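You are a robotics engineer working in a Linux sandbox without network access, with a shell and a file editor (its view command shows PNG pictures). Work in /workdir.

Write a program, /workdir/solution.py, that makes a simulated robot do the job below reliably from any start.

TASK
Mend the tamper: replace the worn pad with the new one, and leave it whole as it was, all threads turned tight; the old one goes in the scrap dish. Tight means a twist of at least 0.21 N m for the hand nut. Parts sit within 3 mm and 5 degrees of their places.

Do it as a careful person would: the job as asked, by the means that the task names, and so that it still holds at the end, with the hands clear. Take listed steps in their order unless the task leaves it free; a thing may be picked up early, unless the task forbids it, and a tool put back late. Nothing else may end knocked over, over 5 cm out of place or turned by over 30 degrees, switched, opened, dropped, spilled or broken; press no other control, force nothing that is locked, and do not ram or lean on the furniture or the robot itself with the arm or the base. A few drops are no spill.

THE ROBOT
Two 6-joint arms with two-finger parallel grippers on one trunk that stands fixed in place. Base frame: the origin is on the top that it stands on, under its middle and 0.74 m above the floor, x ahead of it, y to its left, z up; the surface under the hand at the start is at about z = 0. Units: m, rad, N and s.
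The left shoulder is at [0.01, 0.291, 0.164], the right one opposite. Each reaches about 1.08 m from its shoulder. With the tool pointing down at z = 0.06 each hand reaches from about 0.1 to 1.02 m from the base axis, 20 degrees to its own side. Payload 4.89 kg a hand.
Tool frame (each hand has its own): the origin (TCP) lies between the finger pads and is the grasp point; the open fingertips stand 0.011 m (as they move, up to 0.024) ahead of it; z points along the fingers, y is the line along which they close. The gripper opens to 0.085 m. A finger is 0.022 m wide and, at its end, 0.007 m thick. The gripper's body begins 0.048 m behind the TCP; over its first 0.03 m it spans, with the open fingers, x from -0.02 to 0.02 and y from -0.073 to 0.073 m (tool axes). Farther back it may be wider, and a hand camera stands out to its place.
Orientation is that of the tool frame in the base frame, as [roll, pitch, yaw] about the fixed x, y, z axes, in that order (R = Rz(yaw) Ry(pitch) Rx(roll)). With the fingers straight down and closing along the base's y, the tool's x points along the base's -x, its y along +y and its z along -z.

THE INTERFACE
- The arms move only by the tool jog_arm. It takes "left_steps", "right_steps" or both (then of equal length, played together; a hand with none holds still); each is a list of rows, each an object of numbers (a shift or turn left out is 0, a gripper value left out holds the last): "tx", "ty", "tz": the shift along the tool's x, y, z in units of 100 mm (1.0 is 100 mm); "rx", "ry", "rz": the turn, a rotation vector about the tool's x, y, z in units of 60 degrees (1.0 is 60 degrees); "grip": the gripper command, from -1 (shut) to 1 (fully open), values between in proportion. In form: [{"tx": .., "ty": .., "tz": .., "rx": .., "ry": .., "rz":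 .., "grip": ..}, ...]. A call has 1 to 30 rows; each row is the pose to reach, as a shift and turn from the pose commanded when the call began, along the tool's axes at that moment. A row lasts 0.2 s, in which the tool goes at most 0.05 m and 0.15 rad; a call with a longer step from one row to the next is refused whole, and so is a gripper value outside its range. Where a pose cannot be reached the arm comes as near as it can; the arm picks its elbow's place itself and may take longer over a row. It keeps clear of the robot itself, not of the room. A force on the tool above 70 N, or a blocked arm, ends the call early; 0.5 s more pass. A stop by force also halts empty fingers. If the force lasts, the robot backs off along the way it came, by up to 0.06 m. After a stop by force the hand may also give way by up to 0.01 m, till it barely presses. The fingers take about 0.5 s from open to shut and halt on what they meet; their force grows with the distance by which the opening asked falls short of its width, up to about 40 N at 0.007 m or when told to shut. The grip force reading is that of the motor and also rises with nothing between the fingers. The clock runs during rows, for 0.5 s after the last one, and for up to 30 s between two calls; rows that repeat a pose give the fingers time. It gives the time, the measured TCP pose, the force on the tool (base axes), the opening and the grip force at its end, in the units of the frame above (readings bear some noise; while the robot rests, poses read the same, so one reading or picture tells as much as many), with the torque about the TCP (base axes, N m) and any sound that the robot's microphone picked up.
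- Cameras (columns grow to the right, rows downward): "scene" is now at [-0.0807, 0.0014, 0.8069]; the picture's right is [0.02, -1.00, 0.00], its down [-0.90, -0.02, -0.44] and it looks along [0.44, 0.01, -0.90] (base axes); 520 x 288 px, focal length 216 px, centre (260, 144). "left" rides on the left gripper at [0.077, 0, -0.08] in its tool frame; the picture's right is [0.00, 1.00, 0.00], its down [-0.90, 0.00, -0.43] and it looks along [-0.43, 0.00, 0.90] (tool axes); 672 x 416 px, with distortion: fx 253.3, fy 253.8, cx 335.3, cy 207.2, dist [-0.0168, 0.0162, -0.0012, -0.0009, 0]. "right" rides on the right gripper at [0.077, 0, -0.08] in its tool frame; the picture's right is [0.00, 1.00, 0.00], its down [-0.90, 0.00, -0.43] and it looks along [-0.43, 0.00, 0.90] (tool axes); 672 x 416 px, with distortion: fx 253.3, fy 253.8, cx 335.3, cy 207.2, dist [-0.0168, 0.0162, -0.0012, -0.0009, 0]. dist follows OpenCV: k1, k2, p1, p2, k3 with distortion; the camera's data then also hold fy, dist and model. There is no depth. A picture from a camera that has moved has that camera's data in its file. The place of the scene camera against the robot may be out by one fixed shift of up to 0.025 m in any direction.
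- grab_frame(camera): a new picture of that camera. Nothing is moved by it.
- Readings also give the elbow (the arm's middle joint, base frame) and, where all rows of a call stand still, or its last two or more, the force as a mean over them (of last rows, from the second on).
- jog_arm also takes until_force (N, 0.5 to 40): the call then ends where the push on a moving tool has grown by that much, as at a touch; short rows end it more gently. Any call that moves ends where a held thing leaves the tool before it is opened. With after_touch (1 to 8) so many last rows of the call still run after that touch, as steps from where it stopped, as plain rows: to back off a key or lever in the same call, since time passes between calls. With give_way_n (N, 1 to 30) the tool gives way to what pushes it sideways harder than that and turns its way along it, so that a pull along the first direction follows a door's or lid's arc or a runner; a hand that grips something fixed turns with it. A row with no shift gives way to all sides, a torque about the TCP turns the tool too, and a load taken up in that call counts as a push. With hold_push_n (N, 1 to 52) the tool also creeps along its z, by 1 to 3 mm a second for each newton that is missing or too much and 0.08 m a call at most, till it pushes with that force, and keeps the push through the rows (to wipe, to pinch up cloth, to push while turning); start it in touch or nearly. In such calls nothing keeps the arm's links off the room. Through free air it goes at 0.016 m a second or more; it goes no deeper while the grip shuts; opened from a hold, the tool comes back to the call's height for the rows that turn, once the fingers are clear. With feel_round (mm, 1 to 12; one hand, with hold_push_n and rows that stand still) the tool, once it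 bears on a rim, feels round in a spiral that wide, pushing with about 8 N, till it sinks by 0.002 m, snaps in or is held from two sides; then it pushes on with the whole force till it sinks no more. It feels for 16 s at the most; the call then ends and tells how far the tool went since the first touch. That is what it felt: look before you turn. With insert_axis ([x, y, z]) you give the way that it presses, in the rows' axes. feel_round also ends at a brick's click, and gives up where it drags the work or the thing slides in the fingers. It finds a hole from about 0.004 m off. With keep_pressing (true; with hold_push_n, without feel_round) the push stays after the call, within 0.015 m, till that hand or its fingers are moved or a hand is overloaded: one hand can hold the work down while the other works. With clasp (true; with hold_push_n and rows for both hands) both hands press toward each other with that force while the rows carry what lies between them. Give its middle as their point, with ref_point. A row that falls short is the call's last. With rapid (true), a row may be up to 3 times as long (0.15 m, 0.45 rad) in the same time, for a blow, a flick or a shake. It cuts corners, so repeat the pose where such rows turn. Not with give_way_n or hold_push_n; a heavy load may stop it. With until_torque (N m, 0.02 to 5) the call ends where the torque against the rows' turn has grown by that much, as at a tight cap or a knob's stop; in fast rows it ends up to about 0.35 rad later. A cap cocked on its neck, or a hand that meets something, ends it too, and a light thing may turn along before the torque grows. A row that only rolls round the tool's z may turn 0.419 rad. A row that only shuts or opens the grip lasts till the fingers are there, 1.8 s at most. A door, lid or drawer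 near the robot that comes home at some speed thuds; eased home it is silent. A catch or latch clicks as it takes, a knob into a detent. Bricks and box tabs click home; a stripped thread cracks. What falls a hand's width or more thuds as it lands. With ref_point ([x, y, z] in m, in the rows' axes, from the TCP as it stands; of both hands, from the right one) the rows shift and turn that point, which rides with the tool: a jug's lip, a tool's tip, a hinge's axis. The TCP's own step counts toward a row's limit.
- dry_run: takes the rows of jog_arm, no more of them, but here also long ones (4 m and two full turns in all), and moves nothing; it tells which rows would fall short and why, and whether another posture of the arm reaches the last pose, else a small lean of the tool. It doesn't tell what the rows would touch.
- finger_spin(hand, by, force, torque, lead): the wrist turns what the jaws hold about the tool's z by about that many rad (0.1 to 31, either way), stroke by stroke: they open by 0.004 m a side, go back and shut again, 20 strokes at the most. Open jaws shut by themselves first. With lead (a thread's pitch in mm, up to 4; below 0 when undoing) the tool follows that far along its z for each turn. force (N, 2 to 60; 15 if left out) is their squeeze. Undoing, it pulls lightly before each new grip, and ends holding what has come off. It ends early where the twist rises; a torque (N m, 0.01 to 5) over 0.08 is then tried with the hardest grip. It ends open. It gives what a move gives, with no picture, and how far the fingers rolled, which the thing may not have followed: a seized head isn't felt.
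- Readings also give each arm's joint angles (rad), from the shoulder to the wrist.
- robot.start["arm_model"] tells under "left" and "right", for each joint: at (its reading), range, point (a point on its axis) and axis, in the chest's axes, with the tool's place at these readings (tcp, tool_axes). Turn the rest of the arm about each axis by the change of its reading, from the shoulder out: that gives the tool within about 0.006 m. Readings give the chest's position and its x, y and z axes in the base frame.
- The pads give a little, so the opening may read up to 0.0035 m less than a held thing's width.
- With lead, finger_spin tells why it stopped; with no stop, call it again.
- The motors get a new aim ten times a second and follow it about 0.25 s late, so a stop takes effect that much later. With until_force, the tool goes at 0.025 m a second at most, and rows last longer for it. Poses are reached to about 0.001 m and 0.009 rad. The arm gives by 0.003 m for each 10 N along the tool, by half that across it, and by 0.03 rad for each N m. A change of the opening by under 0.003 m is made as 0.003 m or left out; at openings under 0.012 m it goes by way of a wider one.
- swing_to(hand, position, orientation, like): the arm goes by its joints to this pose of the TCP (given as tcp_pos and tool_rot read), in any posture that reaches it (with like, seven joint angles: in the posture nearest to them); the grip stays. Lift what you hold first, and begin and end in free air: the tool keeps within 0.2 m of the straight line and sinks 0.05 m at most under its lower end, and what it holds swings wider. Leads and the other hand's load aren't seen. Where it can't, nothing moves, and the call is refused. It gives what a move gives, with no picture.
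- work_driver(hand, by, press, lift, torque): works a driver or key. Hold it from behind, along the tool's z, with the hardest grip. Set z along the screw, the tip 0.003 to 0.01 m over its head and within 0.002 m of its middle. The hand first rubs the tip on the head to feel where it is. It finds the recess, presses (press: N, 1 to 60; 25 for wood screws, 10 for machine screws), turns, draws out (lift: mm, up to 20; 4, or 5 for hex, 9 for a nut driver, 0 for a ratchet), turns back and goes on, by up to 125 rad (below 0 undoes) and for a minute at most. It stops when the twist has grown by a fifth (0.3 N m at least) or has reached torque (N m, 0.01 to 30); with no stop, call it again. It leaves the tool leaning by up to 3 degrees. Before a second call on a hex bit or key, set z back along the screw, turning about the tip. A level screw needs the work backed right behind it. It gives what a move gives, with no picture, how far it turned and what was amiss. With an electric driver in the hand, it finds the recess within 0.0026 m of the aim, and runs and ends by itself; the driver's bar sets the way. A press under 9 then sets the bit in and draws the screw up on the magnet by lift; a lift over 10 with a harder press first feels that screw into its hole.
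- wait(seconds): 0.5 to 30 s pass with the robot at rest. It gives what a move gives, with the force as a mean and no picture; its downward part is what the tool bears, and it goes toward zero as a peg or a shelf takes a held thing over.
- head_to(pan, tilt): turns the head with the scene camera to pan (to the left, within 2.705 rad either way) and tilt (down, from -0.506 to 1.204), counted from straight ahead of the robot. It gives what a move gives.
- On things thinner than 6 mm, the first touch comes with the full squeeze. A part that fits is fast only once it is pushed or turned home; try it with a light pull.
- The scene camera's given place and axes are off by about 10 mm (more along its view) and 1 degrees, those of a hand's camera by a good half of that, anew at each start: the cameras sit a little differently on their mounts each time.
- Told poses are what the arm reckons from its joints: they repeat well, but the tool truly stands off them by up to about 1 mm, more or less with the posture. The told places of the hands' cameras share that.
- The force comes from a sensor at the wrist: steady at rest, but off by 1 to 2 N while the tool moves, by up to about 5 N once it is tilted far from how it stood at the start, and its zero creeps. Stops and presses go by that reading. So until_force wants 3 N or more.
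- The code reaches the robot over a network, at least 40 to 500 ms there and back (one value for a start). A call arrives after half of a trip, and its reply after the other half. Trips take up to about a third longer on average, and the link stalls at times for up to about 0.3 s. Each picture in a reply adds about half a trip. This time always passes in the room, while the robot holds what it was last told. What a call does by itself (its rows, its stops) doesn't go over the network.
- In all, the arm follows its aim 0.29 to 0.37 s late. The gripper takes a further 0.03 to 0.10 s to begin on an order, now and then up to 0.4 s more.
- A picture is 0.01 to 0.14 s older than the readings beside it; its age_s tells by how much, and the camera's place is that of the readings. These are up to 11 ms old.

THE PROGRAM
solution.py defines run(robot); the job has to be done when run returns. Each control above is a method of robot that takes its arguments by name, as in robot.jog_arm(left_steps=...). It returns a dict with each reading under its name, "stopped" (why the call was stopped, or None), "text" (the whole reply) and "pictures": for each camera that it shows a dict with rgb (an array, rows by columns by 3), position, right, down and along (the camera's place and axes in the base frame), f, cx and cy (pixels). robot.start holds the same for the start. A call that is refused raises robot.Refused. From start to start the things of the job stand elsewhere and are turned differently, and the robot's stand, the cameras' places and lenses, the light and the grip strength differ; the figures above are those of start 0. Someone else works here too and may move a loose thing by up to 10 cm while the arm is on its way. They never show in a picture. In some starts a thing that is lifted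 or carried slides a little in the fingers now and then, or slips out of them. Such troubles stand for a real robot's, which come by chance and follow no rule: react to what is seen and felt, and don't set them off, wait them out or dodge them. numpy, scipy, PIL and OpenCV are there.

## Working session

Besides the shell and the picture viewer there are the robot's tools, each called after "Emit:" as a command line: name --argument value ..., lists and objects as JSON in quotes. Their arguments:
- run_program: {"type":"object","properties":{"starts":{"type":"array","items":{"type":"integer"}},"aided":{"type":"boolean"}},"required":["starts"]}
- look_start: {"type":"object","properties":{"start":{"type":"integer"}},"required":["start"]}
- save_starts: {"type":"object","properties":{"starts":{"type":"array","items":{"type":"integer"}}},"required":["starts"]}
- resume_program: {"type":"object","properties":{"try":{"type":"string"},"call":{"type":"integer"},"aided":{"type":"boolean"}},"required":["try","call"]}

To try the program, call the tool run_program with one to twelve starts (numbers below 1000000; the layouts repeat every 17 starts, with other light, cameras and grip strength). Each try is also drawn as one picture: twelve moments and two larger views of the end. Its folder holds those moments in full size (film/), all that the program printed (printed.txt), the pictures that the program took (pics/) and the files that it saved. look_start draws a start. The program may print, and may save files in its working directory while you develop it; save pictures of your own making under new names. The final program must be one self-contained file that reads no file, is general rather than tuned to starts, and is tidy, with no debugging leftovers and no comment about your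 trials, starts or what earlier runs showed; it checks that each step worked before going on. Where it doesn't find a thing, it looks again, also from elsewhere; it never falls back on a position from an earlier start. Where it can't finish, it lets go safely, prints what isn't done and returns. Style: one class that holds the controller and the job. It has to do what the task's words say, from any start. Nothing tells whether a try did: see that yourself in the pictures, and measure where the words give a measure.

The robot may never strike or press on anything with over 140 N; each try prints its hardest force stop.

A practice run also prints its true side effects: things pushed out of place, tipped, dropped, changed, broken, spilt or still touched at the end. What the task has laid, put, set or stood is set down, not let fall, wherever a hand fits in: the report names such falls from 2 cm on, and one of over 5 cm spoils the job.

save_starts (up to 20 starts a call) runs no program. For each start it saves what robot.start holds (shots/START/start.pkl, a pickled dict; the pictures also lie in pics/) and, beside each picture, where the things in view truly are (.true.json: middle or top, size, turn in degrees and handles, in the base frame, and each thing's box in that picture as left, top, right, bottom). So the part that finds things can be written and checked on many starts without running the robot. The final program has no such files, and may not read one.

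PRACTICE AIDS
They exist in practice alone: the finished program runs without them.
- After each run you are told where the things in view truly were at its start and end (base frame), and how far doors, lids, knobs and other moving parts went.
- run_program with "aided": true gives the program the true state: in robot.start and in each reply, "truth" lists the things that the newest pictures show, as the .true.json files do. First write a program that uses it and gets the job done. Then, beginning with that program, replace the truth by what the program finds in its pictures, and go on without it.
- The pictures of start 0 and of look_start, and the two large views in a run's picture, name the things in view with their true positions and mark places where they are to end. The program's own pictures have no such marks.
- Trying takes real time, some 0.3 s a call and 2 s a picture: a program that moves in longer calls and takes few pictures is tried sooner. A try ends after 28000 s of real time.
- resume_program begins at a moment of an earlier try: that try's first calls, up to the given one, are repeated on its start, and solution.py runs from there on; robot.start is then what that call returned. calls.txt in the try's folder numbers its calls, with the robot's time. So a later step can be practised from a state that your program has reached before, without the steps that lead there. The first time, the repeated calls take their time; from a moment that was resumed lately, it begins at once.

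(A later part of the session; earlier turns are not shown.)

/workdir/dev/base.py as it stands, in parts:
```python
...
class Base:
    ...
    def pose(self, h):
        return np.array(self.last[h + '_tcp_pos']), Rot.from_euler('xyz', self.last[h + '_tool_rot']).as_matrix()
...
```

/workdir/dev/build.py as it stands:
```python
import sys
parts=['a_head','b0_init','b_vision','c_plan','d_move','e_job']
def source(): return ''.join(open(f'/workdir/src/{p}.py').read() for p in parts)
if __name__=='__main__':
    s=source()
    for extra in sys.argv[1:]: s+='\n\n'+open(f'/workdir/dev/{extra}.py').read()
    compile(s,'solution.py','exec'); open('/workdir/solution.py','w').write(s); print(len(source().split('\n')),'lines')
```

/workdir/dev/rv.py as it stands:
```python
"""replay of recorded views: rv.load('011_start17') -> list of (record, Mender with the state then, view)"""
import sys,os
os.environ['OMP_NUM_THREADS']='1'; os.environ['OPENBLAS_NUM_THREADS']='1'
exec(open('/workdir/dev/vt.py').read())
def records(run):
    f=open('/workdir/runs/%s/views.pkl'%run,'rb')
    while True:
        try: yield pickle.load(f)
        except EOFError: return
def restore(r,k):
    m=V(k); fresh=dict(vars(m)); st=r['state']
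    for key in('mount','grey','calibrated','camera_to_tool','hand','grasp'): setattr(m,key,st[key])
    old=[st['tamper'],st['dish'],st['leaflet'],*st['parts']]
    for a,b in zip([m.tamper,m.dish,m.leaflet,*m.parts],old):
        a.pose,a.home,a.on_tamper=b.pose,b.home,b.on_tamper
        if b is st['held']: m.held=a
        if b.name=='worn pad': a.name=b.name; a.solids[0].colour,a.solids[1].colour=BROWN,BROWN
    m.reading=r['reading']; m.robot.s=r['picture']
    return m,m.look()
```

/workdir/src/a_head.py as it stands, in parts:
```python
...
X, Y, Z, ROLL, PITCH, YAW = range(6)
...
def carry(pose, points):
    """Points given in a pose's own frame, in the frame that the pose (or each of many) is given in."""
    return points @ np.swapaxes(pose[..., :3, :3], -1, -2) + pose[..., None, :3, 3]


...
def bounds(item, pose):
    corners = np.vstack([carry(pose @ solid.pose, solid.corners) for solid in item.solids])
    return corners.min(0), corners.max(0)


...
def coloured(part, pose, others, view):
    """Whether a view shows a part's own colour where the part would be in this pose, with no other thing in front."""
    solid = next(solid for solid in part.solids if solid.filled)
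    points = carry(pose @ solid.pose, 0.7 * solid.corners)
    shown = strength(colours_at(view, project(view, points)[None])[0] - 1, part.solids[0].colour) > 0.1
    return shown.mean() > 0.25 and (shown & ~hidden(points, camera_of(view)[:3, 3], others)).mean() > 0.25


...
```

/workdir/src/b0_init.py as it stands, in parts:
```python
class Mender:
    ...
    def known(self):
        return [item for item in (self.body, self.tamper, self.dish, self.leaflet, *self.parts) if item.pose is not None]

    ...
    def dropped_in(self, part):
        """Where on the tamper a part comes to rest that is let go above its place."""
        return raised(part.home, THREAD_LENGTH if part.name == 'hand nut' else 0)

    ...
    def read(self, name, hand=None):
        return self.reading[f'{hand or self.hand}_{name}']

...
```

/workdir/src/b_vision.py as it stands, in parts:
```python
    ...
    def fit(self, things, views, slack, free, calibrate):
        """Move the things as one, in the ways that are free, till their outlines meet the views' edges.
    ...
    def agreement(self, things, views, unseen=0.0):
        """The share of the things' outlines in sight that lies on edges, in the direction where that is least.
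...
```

View /workdir/v/pm.png

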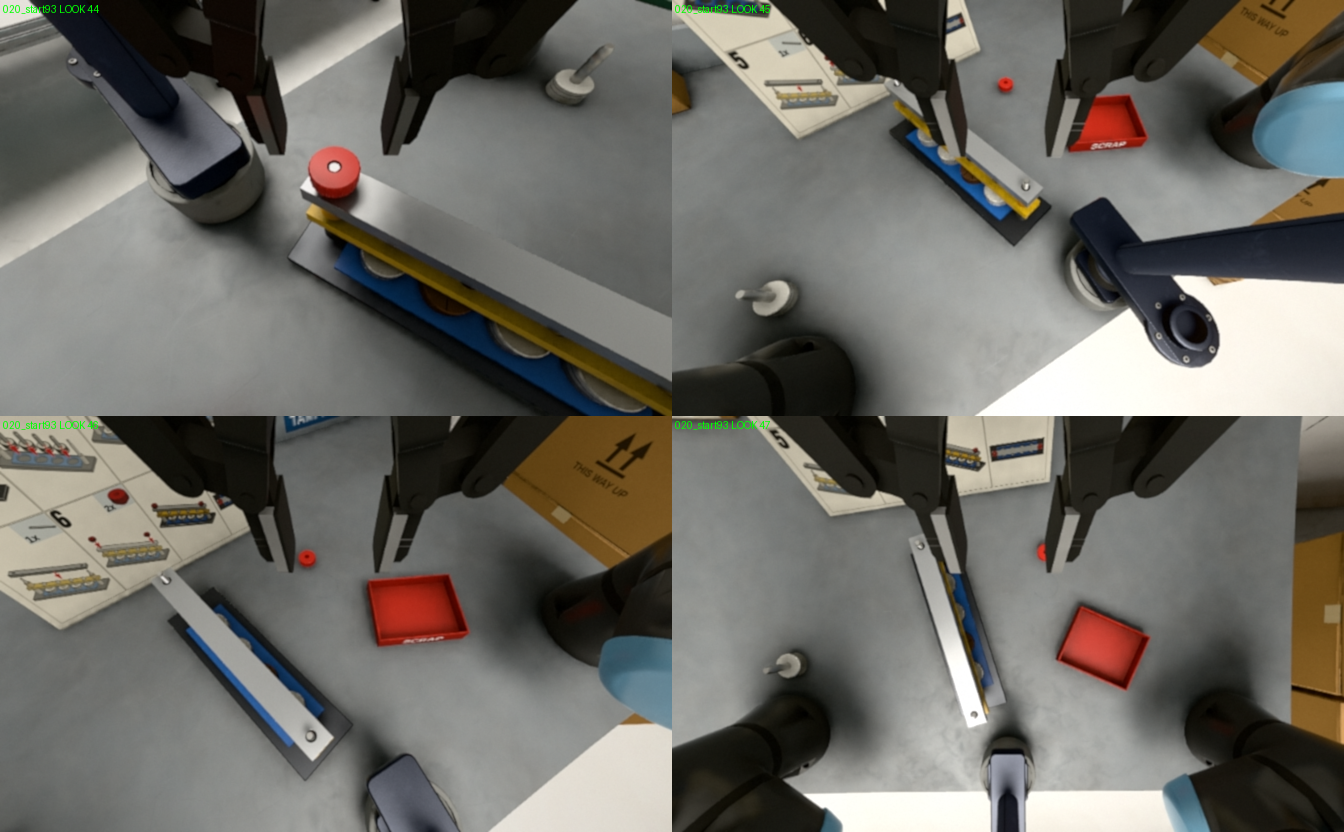

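```bash
cd /workdir; cp -r src dev/src_020; cat > dev/t26.py <<'E'
"""agreement of a lost part put in its own place, in logged view pairs"""
exec(open('/workdir/dev/rv.py').read())
import re
for k in range(83,95):
    run='020_start%s'%k; L=open('/workdir/runs/%s/log.txt'%run).read().split('\n'); R=list(records(run))
    looks=[]; n=0; name=None
    for l in L:
        g=re.search(r'LOOK (\d+)',l)
        if g: looks.append(int(g[1])); last=l
        g=re.search(r'the (.*) slipped',l)
        if g: name=g[1]; n=0
        g=re.search(r'recognise\((.*), \[view view\]\) -> (\w+) (.*)',l)
        if g and g[1]==name and n<2:
            n+=1; a,b=looks[-2:]
            _,v1=restore(R[a],k); m,v2=restore(R[b],k); views=[v1,v2]
            P=[p for p in m.parts if p.name==name and p.on_tamper is None and p.home is not None]
            out=[]
            for p in P:
                old=p.pose; p.pose=m.tamper.pose@m.dropped_in(p); home=p.pose
                T=[t for i in (a,b) for t in R[i]['truth'] or [] if 'centre' in t and t['name'].split()[-1]==name.split()[-1]]
                mid=carry(p.pose,np.mean(bounds(p,np.eye(4)),0)[None])[0]
                there=any(norm(mid-t['centre'])<.006 for t in T)
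                q0=m.agreement([p],views); q1=m.fit([p],views,.003,[X,Y] if p.round else [X,Y,YAW],False); d=norm((p.pose-home)[:3,3])*1000
                col=[coloured(p,home,[o for o in m.known() if o is not p],v) for v in views]
                out.append('%s q%.2f fit %.2f d%.1f %s'%('THERE' if there else 'no   ',q0,q1,d,[int(c) for c in col])); p.pose=old
            print(k,a,b,name,' | '.join(out),flush=True)
E
time python3 dev/t26.py
```

```text
84 32 33 top bar no    q0.08 fit 0.09 d0.5 [0, 0]
84 33 34 top bar no    q0.11 fit 0.25 d4.1 [0, 1]
85 38 39 hand nut no    q0.00 fit 0.00 d0.0 [0, 0] | no    q0.00 fit 0.00 d0.0 [0, 0]
85 40 41 hand nut no    q0.00 fit 0.00 d0.0 [0, 0] | no    q0.00 fit 0.00 d0.0 [0, 0]
85 66 67 worn pad no    q0.18 fit 0.87 d3.0 [1, 1]
85 68 69 worn pad no    q0.21 fit 0.78 d2.1 [1, 1]
85 73 74 worn pad no    q0.03 fit 0.75 d5.6 [0, 0]
85 75 76 worn pad no    q0.09 fit 0.09 d1.7 [0, 0]
85 80 81 worn pad no    q0.00 fit 0.05 d3.2 [0, 0]
85 81 82 worn pad no    q0.00 fit 0.00 d20.7 [0, 0]
86 28 29 hand nut THERE q0.71 fit 0.72 d0.3 [1, 1]
86 30 31 hand nut THERE q0.89 fit 0.90 d0.2 [1, 1]
86 54 55 spacer no    q0.11 fit 0.13 d1.5 [1, 1]
86 56 57 spacer no    q0.10 fit 0.15 d2.7 [1, 1]
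86 77 78 new pad THERE q0.94 fit 0.96 d0.7 [1, 1]
86 79 80 new pad THERE q0.92 fit 0.96 d0.4 [1, 1]
86 94 95 spacer no    q0.00 fit 0.00 d0.0 [0, 0] | THERE q0.37 fit 0.41 d0.6 [1, 1]
86 95 96 spacer no    q0.23 fit 0.26 d1.8 [0, 1] | THERE q0.23 fit 0.32 d1.2 [1, 1]
86 117 118 spacer no    q0.05 fit 0.11 d1.9 [1, 0]
86 119 120 spacer no    q0.11 fit 0.20 d6.6 [1, 1]
87 46 47 worn pad no    q0.06 fit 0.39 d6.7 [0, 0]
87 48 49 worn pad no    q0.10 fit 0.08 d2.0 [0, 0]
88 32 33 top bar THERE q0.45 fit 0.80 d1.2 [1, 1]
88 34 35 top bar THERE q0.82 fit 0.93 d1.0 [1, 1]
88 57 58 new pad no    q0.00 fit 0.04 d8.7 [0, 0]
88 66 67 guide bar no    q-0.00 fit 0.03 d5.8 [0, 0]
88 78 79 spacer THERE q0.23 fit 0.29 d2.0 [1, 1]
88 79 80 spacer THERE q0.26 fit 0.34 d1.9 [1, 1]
89 26 27 hand nut no    q0.00 fit 0.00 d0.0 [0, 0] | THERE q0.88 fit 0.89 d0.3 [1, 1]
89 27 28 hand nut no    q0.00 fit 0.00 d0.0 [0, 0] | THERE q0.94 fit 0.94 d0.2 [1, 1]
89 52 53 worn pad no    q0.08 fit 0.09 d2.6 [0, 0]
89 54 55 worn pad no    q0.34 fit 0.46 d1.2 [0, 0]
90 33 34 hand nut no    q0.00 fit 0.00 d0.0 [0, 0] | no    q0.00 fit 0.00 d0.0 [0, 0]
90 43 44 spacer no    q0.00 fit 0.00 d0.0 [0, 0] | no    q0.39 fit 0.39 d0.9 [1, 1]
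90 44 45 spacer no    q0.16 fit 0.19 d2.7 [0, 1] | no    q0.27 fit 0.26 d1.2 [1, 1]
90 57 58 guide bar no    q0.60 fit 0.64 d0.2 [1, 1]
90 59 60 guide bar no    q0.67 fit 0.69 d0.2 [1, 1]
90 73 74 new pad no    q0.00 fit 0.05 d5.9 [0, 0]
90 74 75 new pad no    q0.00 fit 0.04 d5.1 [0, 0]
91 32 33 hand nut no    q0.00 fit 0.00 d0.0 [0, 0] | no    q0.00 fit 0.00 d4.1 [0, 0]
91 34 35 hand nut no    q0.00 fit 0.00 d0.0 [0, 0] | no    q0.00 fit 0.00 d0.0 [0, 0]
91 50 51 worn pad no    q0.21 fit 0.60 d2.2 [0, 0]
91 52 53 worn pad no    q0.14 fit 0.67 d2.5 [0, 0]
91 70 71 spacer no    q0.00 fit 0.00 d0.0 [0, 0] | THERE q0.35 fit 0.41 d1.1 [1, 1]
91 71 72 spacer no    q0.06 fit 0.18 d5.2 [0, 1] | THERE q0.20 fit 0.28 d1.2 [1, 1]
92 35 36 guide bar no    q0.07 fit 0.07 d0.9 [0, 0]
92 37 38 guide bar no    q0.08 fit 0.08 d0.3 [0, 0]
93 28 29 hand nut THERE q0.97 fit 0.97 d0.2 [1, 1]
93 30 31 hand nut THERE q0.85 fit 0.88 d0.4 [1, 1]
93 45 46 hand nut no    q0.00 fit 0.00 d0.0 [0, 0] | no    q0.00 fit 0.00 d0.0 [0, 0]
93 46 47 hand nut no    q0.00 fit 0.00 d0.0 [0, 0] | no    q0.00 fit 0.00 d3.6 [0, 0]
94 33 34 top bar THERE q0.73 fit 0.75 d0.6 [1, 1]
94 35 36 top bar THERE q0.78 fit 0.75 d0.6 [1, 1]
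94 41 42 spacer THERE q0.08 fit 0.25 d2.2 [1, 1]
94 42 43 spacer THERE q0.22 fit 0.25 d1.9 [1, 1]
94 63 64 worn pad no    q0.03 fit 0.53 d4.8 [0, 0]
94 64 65 worn pad no    q0.11 fit 0.49 d2.5 [0, 0]
real	0m8.793s
user	0m6.882s
sys	0m0.943s
```

```bash
cd /workdir; cat dev/ed.py; cat dev/mock.py; cat dev/mock2.py; cat dev/hm.py
```

```text
def edit(path, pairs):
    s=open(path).read()
    for a,b in pairs:
        assert s.count(a)==1,(path,s.count(a),a)
        s=s.replace(a,b)
    open(path,'w').write(s)
"""offline mock of the robot: kinematic, with a ray-cast picture. python3 dev/mock.py LAYOUT [seed] [trouble]"""
import sys,pickle,time,copy,os,traceback
os.environ['OMP_NUM_THREADS']='1'; os.environ['OPENBLAS_NUM_THREADS']='1'
sys.path.insert(0,'/workdir/dev')
import build
open('/tmp/sol_%d.py'%os.getpid(),'w').write(build.source())
exec(compile(build.source(),'/tmp/sol_%d.py'%os.getpid(),'exec'))
cv2.setNumThreads(1)
LAY=pickle.load(open('/workdir/dev/layouts.pkl','rb'))
TABLE=np.array([125,125,128.])
PAINT={'tamper':[(35,35,40),(40,80,160),(150,150,155)],'hand nut':[(200,40,40)]*2+[(110,110,115)],'spacer':[(200,165,50)]+[(40,30,10)],
 'pad':[(215,212,205),(100,98,92),(170,168,160)],'worn pad':[(130,90,58),(100,68,40),(130,78,35)],'top bar':[(195,195,200),(110,110,114),(40,40,40)],
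 'guide bar':[(215,180,50),(60,55,50)],'scrap dish':[(190,45,40)],'leaflet':[(205,198,180)],'robot':[(35,35,40)]}
PAINT['new pad']=PAINT['pad']
REST={'hand nut':[.77,PI/2,PI],'spacer':[PI/2],'worn pad':[1.93],'new pad':[1.93]}
class Mock:
    class Refused(Exception): pass
    def __init__(s,k,seed=0,trouble=''):
        s.rng=np.random.default_rng(seed*100+k); s.trouble=trouble
        s.start=pickle.load(open('/workdir/shots/%d/start.pkl'%k,'rb'))
        s.w=w=Mender(s); g=lambda n:[t for t in LAY[k] if t['name']==n]
        tp=lambda t:frame(*t['centre'][:2],yaw=np.radians(t['yaw']))
        w.put(w.tamper,tp(g('setting plate')[0])); w.leaflet.pose=tp(g('tamper leaflet')[0])
        w.new_pad.pose=tp([t for t in g('pad') if t['centre'][2]<.04][0])
        w.dish.pose=tp(g('scrap dish')[0]) if g('scrap dish') else frame(.3,-.25)
        w.pads[2].name='worn pad'; w.new_pad.home=w.pads[2].home
        for n in w.nuts: n.turns=0.
        s.tool={h:w.tool(h) for h in SIDE}; s.gap={h:.085 for h in SIDE}; s.held={h:None for h in SIDE}; s.grasp={}; s.force=0.
        s.mount={h:frame(*s.rng.normal(0,.005,3),*s.rng.normal(0,.007,3)) for h in SIDE}
        s.t=0.; s.calls=0; s.pics=0; s.notes=[]; s.rays={}; s.frames=[]
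    def note(s,*a):
        m=' '.join(map(str,a))
        if not s.notes or s.notes[-1]!=m: s.notes.append(m); print('   [mock %.0f]'%s.t,m,flush=True)
    def reply(s,stopped=None):
        r=dict(stopped=stopped,text='',time_s=s.t,pictures={})
        for h in SIDE:
            r[h+'_tcp_pos']=list(np.round(s.tool[h][:3,3],4)); r[h+'_tool_rot']=list(np.round(Rotation.from_matrix(s.tool[h][:3,:3]).as_euler('xyz'),3))
            if getattr(s.held[h],'turns',9)<6.5: r[h+'_tcp_pos'][2]=round(s.held[h].pose[2,3]+s.z0,4)
            r[h+'_finger_gap']=s.gap[h]; r[h+'_wrist_force']=[0,0,s.force]; r[h+'_ft_torque']=[0,0,-max(.04-getattr(s.held[h],'turns',9),0)*5]; r[h+'_finger_force']=0
        return r
    def reachable(s,h,a,b):
        A=s.w.arm(h,np.array([a,b])); wrist=b[:3,3]-.242*b[:3,2]
        return abs(A.roll[1])<3.054 and abs(A.roll[1]-A.roll[0])<PI and norm((wrist-s.w.shoulder[h])[:2])>.19
    def poses(s,h,rows):
        if not 1<=len(rows)<=30: raise s.Refused('1 to 30 rows')
        out=[]
        for r in rows:
            d=np.eye(4); d[:3,3]=[r.get(k,0)/10 for k in('tx','ty','tz')]; d[:3,:3]=Rotation.from_rotvec([r.get(k,0)*PI/3 for k in('rx','ry','rz')]).as_matrix()
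            p=s.tool[h]@d; e=np.round(Rotation.from_matrix(p[:3,:3]).as_euler('xyz')*360/PI)*PI/360
            out.append(frame(*np.round(p[:3,3],3),*e))
        return out
    def dry_run(s,left_steps=None,right_steps=None):
        h='left' if left_steps else 'right'; P=[s.tool[h]]+s.poses(h,left_steps or right_steps); s.t+=.3
        return dict(text='every row is in reach' if all(s.reachable(h,a,b) for a,b in zip(P,P[1:])) else 'row would fall short')
    def support(s,p):
        """lowest z of the part's origin where it is now"""
        w=s.w; loc=inv(w.tamper.pose)@p.pose
        if p.pose[2,2]<.95: return resting(p,np.arccos(p.pose[2,2]),.004*(abs(inv(w.dish.pose)@p.pose)[:2,3]<(.07,.055)).all())[2,3] if p.round else 0,None
        homes=[q.home for q in w.parts if q.home is not None and q.name.split()[-1]==p.name.split()[-1] and (q is p or q.on_tamper is None)]
        for hm in homes:
            ends=np.array([[0,0,0.]]) if p.round else np.array([[-.135,0,0],[.135,0,0]])
            off=min(norm((carry(loc,ends*sg)-carry(hm,ends))[:,:2],axis=1).max() for sg in(1,-1))
            if off<.0022: return hm[2,3]+(.008 if 'nut' in p.name else 0),hm
            if off<.012: return (.022 if 'pad' in p.name else STUD_TOP),None
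        d=inv(w.dish.pose)@p.pose
        if abs(d[0,3])<.06 and abs(d[1,3])<.045: return .004,None
        return 0.,None
    def release(s,h,slip=False):
        p=s.held[h]; s.held[h]=None
        if getattr(p,'turns',9)<6.5: return
        z,hm=s.support(p); fall=p.pose[2,3]-z
        if fall>.02: s.note('FALL' if not slip else 'slip',p.name,round(fall,3))
        if hm is not None: p.on_tamper=raised(hm,z-hm[2,3]); s.w.put(s.w.tamper,s.w.tamper.pose); return
        if slip:
            tilt=s.rng.choice(REST.get(p.name,[0])) if s.rng.random()<(.95 if 'p' in s.trouble else .4) else 0; O=[t for t in s.w.known() if t is not p]; hd=heading_of(p.pose)
            pts=np.vstack([carry(so.pose,so.corners) for so in p.solids if so.filled]+[np.array([[x,y,0] for x in np.linspace(-1,1,61) for y in(-1,-.5,0,.5,1)])*(p.solids[0].half*[1,1,0] if not p.round else .005)])
            def drop(P):
                z=np.arange(.13,-.002,-.0005); c=carry(P,pts); c=c[None]+z[:,None,None]*UP; ok=(np.minimum(distance(c,O),c[...,2])>-1e-6).all(1); return z[max(np.append(ok,False).argmin()-1,0)]
            for _ in range(200):
                base=frame(*(s.tool[h][:2,3]+s.rng.normal(0,.01+_*.001,2)),yaw=hd+s.rng.normal(0,.1 if not p.round else 3))
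                if p.round:
                    P=base@resting(p,tilt); z=drop(P); p.pose=raised(P,0)*1; p.pose[2,3]+=max(z,0)
                    if z<.001 or all(distance(np.array([[base[0,3]+dx,base[1,3]+dy,z-.001]]),O)[0]<0 for dx,dy in((.006,0),(-.006,0),(0,.006),(0,-.006))): break
                else:
                    c=[base@resting(p,t) for t in np.linspace(-.4,.4,17)]; c=[frame(z=max(drop(P),0))@P for P in c]; p.pose=min(c,key=lambda P:P[2,3])
                    if p.pose[2,3]<.065 or _>5: break
            s.note('lands',np.round(p.pose[:3,3],3),round(p.pose[2,2],2)); return
        if z>.01 and upright(p): s.note('LEFT ON TOP',p.name)
        rest=min([resting(p,t) for t in [0]+REST.get(p.name,[])],key=lambda r:abs(r[2,2]-p.pose[2,2])); hd=heading_of(p.pose) if abs(rest[2,2])>.95 else np.arctan2(p.pose[1,2],p.pose[0,2])
        if rest[2,2]<.95: p.pose=frame(*np.mean(bounds(p,p.pose),0))
        p.pose=frame(*p.pose[:2,3],z if rest[2,2]>.95 else 0,yaw=hd)@rest
    def grip(s,h,gap):
        p=s.held[h]
        if p is not None:
            if gap>p.width: s.release(h); s.gap[h]=gap
            return
        for p in s.w.parts:
            loc=inv(s.tool[h])@p.pose; c=carry(loc,p.pinch*UP[None])[0]
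            if not p.round: c[0]=0 if abs(c[0])<.14 else 1
            if gap<p.width<s.gap[h]+.001 and abs(c[0])<.011 and abs(c[1])<(s.gap[h]-p.width)/2+.002 and -.012<c[2]<.026:
                s.gap[h]=p.width; s.held[h]=p
                if getattr(p,'turns',9)>=6.5: loc=frame(y=-c[1])@loc; p.on_tamper=None
                s.grasp[h]=loc; s.z0=s.tool[h][2,3]-p.pose[2,3]; return
        s.gap[h]=gap
    def jog_arm(s,left_steps=None,right_steps=None,until_force=None,until_torque=None,hold_push_n=None,feel_round=None,insert_axis=None,**kw):
        h='left' if left_steps else 'right'; rows=left_steps or right_steps; P=s.poses(h,rows); s.calls+=1; s.t+=.8; w=s.w
        prev=np.zeros(6)
        for a,b,r in zip([s.tool[h]]+P,P,rows):
            d=inv(a)@b; rv=Rotation.from_matrix(d[:3,:3]).as_rotvec()
            if norm(d[:3,3])>.0505 or norm(rv)>(.43 if norm(rv[:2])<.02 else .152): raise s.Refused('step too long %.3f %.3f'%(norm(d[:3,3]),norm(rv)))
        if feel_round and s.held[h] is not None:
            p=s.held[h]; s.t+=5; keep=p.pose
            for dx,dy in sorted(product(range(-4,5),repeat=2),key=norm):
                p.pose=frame(dx/1000,dy/1000)@keep
                if s.support(p)[1] is not None: s.tool[h]=frame(dx/1000,dy/1000,-.003)@s.tool[h]; s.note('felt',dx,dy); break
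            p.pose=s.tool[h]@s.grasp[h]; return s.reply('felt')
        for b,r in zip(P,rows):
            a=s.tool[h]; s.t+=.2
            if not s.reachable(h,a,b): s.note('FELL SHORT'); break
            if 'grip' in r: s.grip(h,(r['grip']+1)*.0425); s.t+=.5
            p=s.held[h]; s.tool[h]=b; s.force=0.
            if p is not None:
                turn=heading_of(inv(a)@b)
                if 'nut' in p.name and p.turns>=6.5 and turn>.01:
                    z,hm=s.support(p)
                    if hm is not None and p.pose[2,3]<z+.0015: p.turns=6.499; p.home=hm; s.z0=a[2,3]-z
                if getattr(p,'turns',9)<6.5:
                    p.turns=max(p.turns-turn/2/PI,-.08); p.on_tamper=raised(p.home,max(p.turns,0)*.00125); w.put(w.tamper,w.tamper.pose)
                    s.force=-2750*(b[2,3]-s.z0-p.pose[2,3])
                    if abs(s.force)>25: s.note('NUT FORCE',round(s.force))
                    if p.turns>=6.5: p.on_tamper=None; s.grasp[h]=inv(b)@p.pose
                    if until_force and abs(s.force)>until_force: return s.reply('force')
                    if until_torque and turn>0 and (.04-p.turns)*5>until_torque: return s.reply('torque')
                    continue
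                p.pose=b@s.grasp[h]; z,hm=s.support(p)
                if p.pose[2,3]<z-.0012 and a[2,3]>b[2,3]:
                    s.pressed=True
                    s.tool[h]=raised(b,z-.001-p.pose[2,3]); p.pose=s.tool[h]@s.grasp[h]; s.force=5.
                    if not until_force: s.note('PRESSED',p.name)
                    return s.reply('force')
                if p.pose[2,3]>z+.01 and not np.allclose(a,b):
                    if 's' in s.trouble and s.rng.random()<.004 or 'p' in s.trouble and not hasattr(s,'fell') and norm((b-a)[:2,3])>.008 and s.rng.random()<.2:
                        s.fell=True
                        s.release(h,True); s.gap[h]=0.; p=None
                    elif 'l' in s.trouble and s.rng.random()<.004:
                        s.grasp[h]=frame(z=PINCH)@frame(s.rng.normal(0,.003),0,abs(s.rng.normal(0,.003)),pitch=s.rng.normal(0,.06))@frame(z=-PINCH)@s.grasp[h]; s.note('slide',p.name)
            elif 'm' in s.trouble and s.rng.random()<.01 and b[2,3]>.18:
                q=min([q for q in w.parts+[w.dish] if q.on_tamper is None and q.name!='worn pad'],key=lambda q:norm(q.pose[:2,3]-b[:2,3])); keep=q.pose
                if q is not w.dish or w.pads[2].on_tamper is not None:
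                  for _ in range(50):
                    an=s.rng.random()*7; q.pose=frame(*(s.rng.uniform(.03,.1)*np.array([np.cos(an),np.sin(an)])))@keep@frame(yaw=s.rng.normal(0,.2)*(keep[2,2]>.95)); bl=load_balls(q)
                    if (distance(carry(q.pose,bl[:,:3]),[t for t in w.known() if t is not q])-bl[:,3]).min()>.01: s.note('moved',q.name,np.round(q.pose[:2,3]-keep[:2,3],3)); break
                  else: q.pose=keep
            B=gripper_balls(s.gap[h]); C=carry(b,B[:,:3]); R=B[:,3]; A=w.arm(h,b[None])
            for t in w.known():
                if t is p: continue
                d=(distance(C,[t])-R).min()
                if t is not w.body: d=min(d,(distance(A.centres[0],[t])-A.radii).min())
                if p is not None and (t.on_tamper is None and t not in(w.tamper,w.dish) or norm((inv(w.tamper.pose)@p.pose)[1,3])>.004 and t is not w.dish):
                    L=load_balls(p); d=min(d,(distance(carry(p.pose,L[:,:3]),[t])-L[:,3]).min())
                if d<-.003:
                    s.note('HIT',t.name)
                    if until_force: return s.reply('force')
        return s.reply()
    def grab_frame(s,camera):
        h=camera; pic=dict(s.start['pictures'][h]); told=s.tool[h]@inv(s.w.camera_to_tool[h]); s.t+=.4; s.pics+=1
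        pic.update(position=told[:3,3],right=told[:3,0],down=told[:3,1],along=told[:3,2])
        cam=told@s.mount[h]; H,W=pic['rgb'].shape[:2]; K=np.array([[pic['f'],0,pic['cx']],[0,pic['fy'],pic['cy']],[0,0,1]]); S=2
        if h not in s.rays:
            u=(np.stack(np.meshgrid(np.arange(W*S),np.arange(H*S)),-1)+.5)/S-.5
            s.rays[h]=np.dstack([cv2.undistortPoints(u.reshape(-1,1,2),K,np.array(pic['dist'],float)).reshape(H*S,W*S,2),np.ones((H*S,W*S))]).astype(np.float32)
        D=s.rays[h]@cam[:3,:3].T.astype(np.float32); o=cam[:3,3]
        with np.errstate(all='ignore'):
            zb=np.where(D[...,2]<-1e-3,-o[2]/D[...,2],9).astype(np.float32); im=np.empty(D.shape,np.float32); im[:]=TABLE
            im[(o[1]+zb*D[...,1]<-.55)|(o[0]+zb*D[...,0]>.85)]=(170,120,60)
            view=Record(told=told,mount=s.mount[h],dist=pic['dist'],focal=(pic['f'],pic['fy']),centre=(pic['cx'],pic['cy']))
            g=s.gap[h]; tip=.024-.013*(g/.085)**2.2
            F=Record(name='robot',pose=s.tool[h],solids=[box(.021,.007,tip-.04,tip,at=frame(y=sd*(g/2+.0035))) for sd in(-1,1)]+[box(.022,.02,tip-.08,tip-.036,at=frame(y=sd*(g/2+.016))) for sd in(-1,1)])
            for t in s.w.known()+[F]:
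                for i,so in enumerate(t.solids):
                    col=PAINT[t.name][min(i,len(PAINT[t.name])-1)]
                    if t.name=='scrap dish' and i==0: continue
                    if t.name=='new pad' and i==1 and not upright(t): col=(205,203,197)
                    T=t.pose@so.pose; px=project(view,carry(T,so.corners))*S
                    if np.isnan(px).all(): continue
                    x0,y0,x1,y1=(0,0,W*S,H*S) if np.isnan(px).any() else (*(px.min(0)-8).clip(0,9999).astype(int),*(px.max(0)+8).clip(0,9999).astype(int))
                    d=D[y0:y1,x0:x1]@T[:3,:3].astype(np.float32)
                    if d.size==0: continue
                    q=(T[:3,:3].T@(o-T[:3,3])).astype(np.float32); hf=(so.half+[0,0,1e-4 if so.half[2]==0 else 3e-5 if so.half[2]<1e-4 else 0]).astype(np.float32)
                    t1,t2=(-hf-q)/d,(hf-q)/d; lo,hi=np.minimum(t1,t2),np.maximum(t1,t2)
                    if so.round:
                        a=d[...,0]**2+d[...,1]**2; b=d[...,0]*q[0]+d[...,1]*q[1]; r=np.sqrt(b*b-a*(q[0]**2+q[1]**2-hf[0]**2))
                        n,f=np.maximum((-b-r)/a,lo[...,2]),np.minimum((-b+r)/a,hi[...,2])
                    else: n,f=np.maximum(np.maximum(lo[...,0],lo[...,1]),lo[...,2]),np.minimum(np.minimum(hi[...,0],hi[...,1]),hi[...,2])
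                    m=(n<=f)&(n>0)&(n<zb[y0:y1,x0:x1]); zb[y0:y1,x0:x1][m]=n[m]; im[y0:y1,x0:x1][m]=col
        im=cv2.GaussianBlur(cv2.resize(im,(W,H),interpolation=cv2.INTER_AREA),(3,3),.6)
        pic['rgb']=(im+s.rng.normal(0,1.5,im.shape)).clip(0,255).astype(np.uint8); s.frames=s.frames[-5:]+[pic['rgb']]
        r=s.reply(); r['pictures']={h:pic}; return r
    def verdict(s):
        w=s.w; bad=[p.name for p in w.parts if p.name!='worn pad' and p.on_tamper is None]+['loose nut' for n in w.nuts if n.turns>0]
        if norm((inv(w.dish.pose)@w.pads[2].pose)[:2,3])>.06: bad.append('worn not in dish')
        return bad+[n for n in s.notes if n[:2].isupper()]
if __name__=='__main__':
    exec(open('/workdir/dev/trace.py').read())
    for k in sys.argv[1].split(','):
        t0=time.time(); m=Mock(int(k),int(sys.argv[2]) if len(sys.argv)>2 else 0,sys.argv[3] if len(sys.argv)>3 else '')
        log=open('/tmp/mock_%s.log'%k,'w'); M=traced(m,log)
        try: M.mend()
        except Exception: traceback.print_exc(limit=-4)
        print('LAYOUT',k,m.verdict() or 'OK','sim %.0f s, %d calls, %d pics, real %.0f s'%(m.t,m.calls,m.pics,time.time()-t0),'setbacks',M.setbacks,flush=True)
        from PIL import Image
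        Image.fromarray(np.vstack([np.hstack(m.frames[:2]),np.hstack(m.frames[2:4]),np.hstack(m.frames[4:6])])[::-1,::-1]).save('/workdir/v/mock.png')
"""single steps with a forced slip: mock2.py LAYOUTS STEPS TRIALS [seed]; steps 0-5 off, 6 worn, 7 new, 8-13 on"""
import sys; argv=sys.argv; __name__='x'
exec(open('/workdir/dev/mock.py').read()); exec(open('/workdir/dev/trace.py').read())
TRIES=4
for k in map(int,argv[1].split(',')):
    m=Mock(k,0,''); M=Mender(m); saved=[]; steps=list(map(int,argv[2].split(','))); persist=Mender.persist
    class Done(Exception): pass
    def keep(self,step,*a):
        if step.__name__=='bring':
            saved.append(copy.deepcopy((m,M,a),{id(m.rays):m.rays,id(m.start):m.start,id(m.frames):[]}))
            if len(saved)>max(steps): raise Done
        return persist(self,step,*a)
    Mender.persist=keep
    try: M.mend()
    except Done: pass
    Mender.persist=persist
    for i in steps:
        for n in range(int(argv[3])):
            seed=int(argv[4]) if len(argv)>4 else 0
            m2,M2,a=copy.deepcopy(saved[i],{id(m.rays):m.rays,id(m.start):m.start}); m2.trouble='p'; m2.rng=np.random.default_rng([seed,k,i,n]); m2.notes=[]
            m2.note=lambda *x,m2=m2:(lambda t:m2.notes.append(t) if t not in m2.notes[-1:] else 0)(' '.join(map(str,x)))
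            T=traced(m2,open('/tmp/mock_%d_%d_%d.log'%(k,i,n),'w')); vars(T).update(vars(M2)); t0,s0=time.time(),m2.t
            try: T.persist(T.bring,*a); out='done'
            except RuntimeError as e: out='FAILED'
            except Exception: out='CRASH'; traceback.print_exc(limit=-3)
            p=m2.w.parts[[q is a[0] for q in T.parts].index(True)]
            good=(p.on_tamper is not None and getattr(p,'turns',0)<=0) if a[1] is T.tamper else norm((inv(m2.w.dish.pose)@p.pose)[:2,3])<.06 if a[1] is T.dish else norm((p.pose-a[0].pose)[:3,3])<.02
            print(k,i,n,out,'OK' if good else 'BAD','%.0f/%.0f s'%(m2.t-s0,time.time()-t0),[x for x in m2.notes if not x.startswith(('slip','felt'))],[' '.join(x.split()[1:])[:34] for x in T.setbacks[1:]],flush=True)
"""the practice harness on the mock: hm.py LAYOUT extras..."""
import sys; argv=sys.argv; __name__='x'
exec(open('/workdir/dev/mock.py').read())
for e in argv[2:]: exec(open('/workdir/dev/%s.py'%e).read())
os.makedirs('/tmp/hm',exist_ok=True); os.chdir('/tmp/hm'); m=Mock(int(argv[1]),0,''); run(m); print(m.verdict() or 'OK')
```

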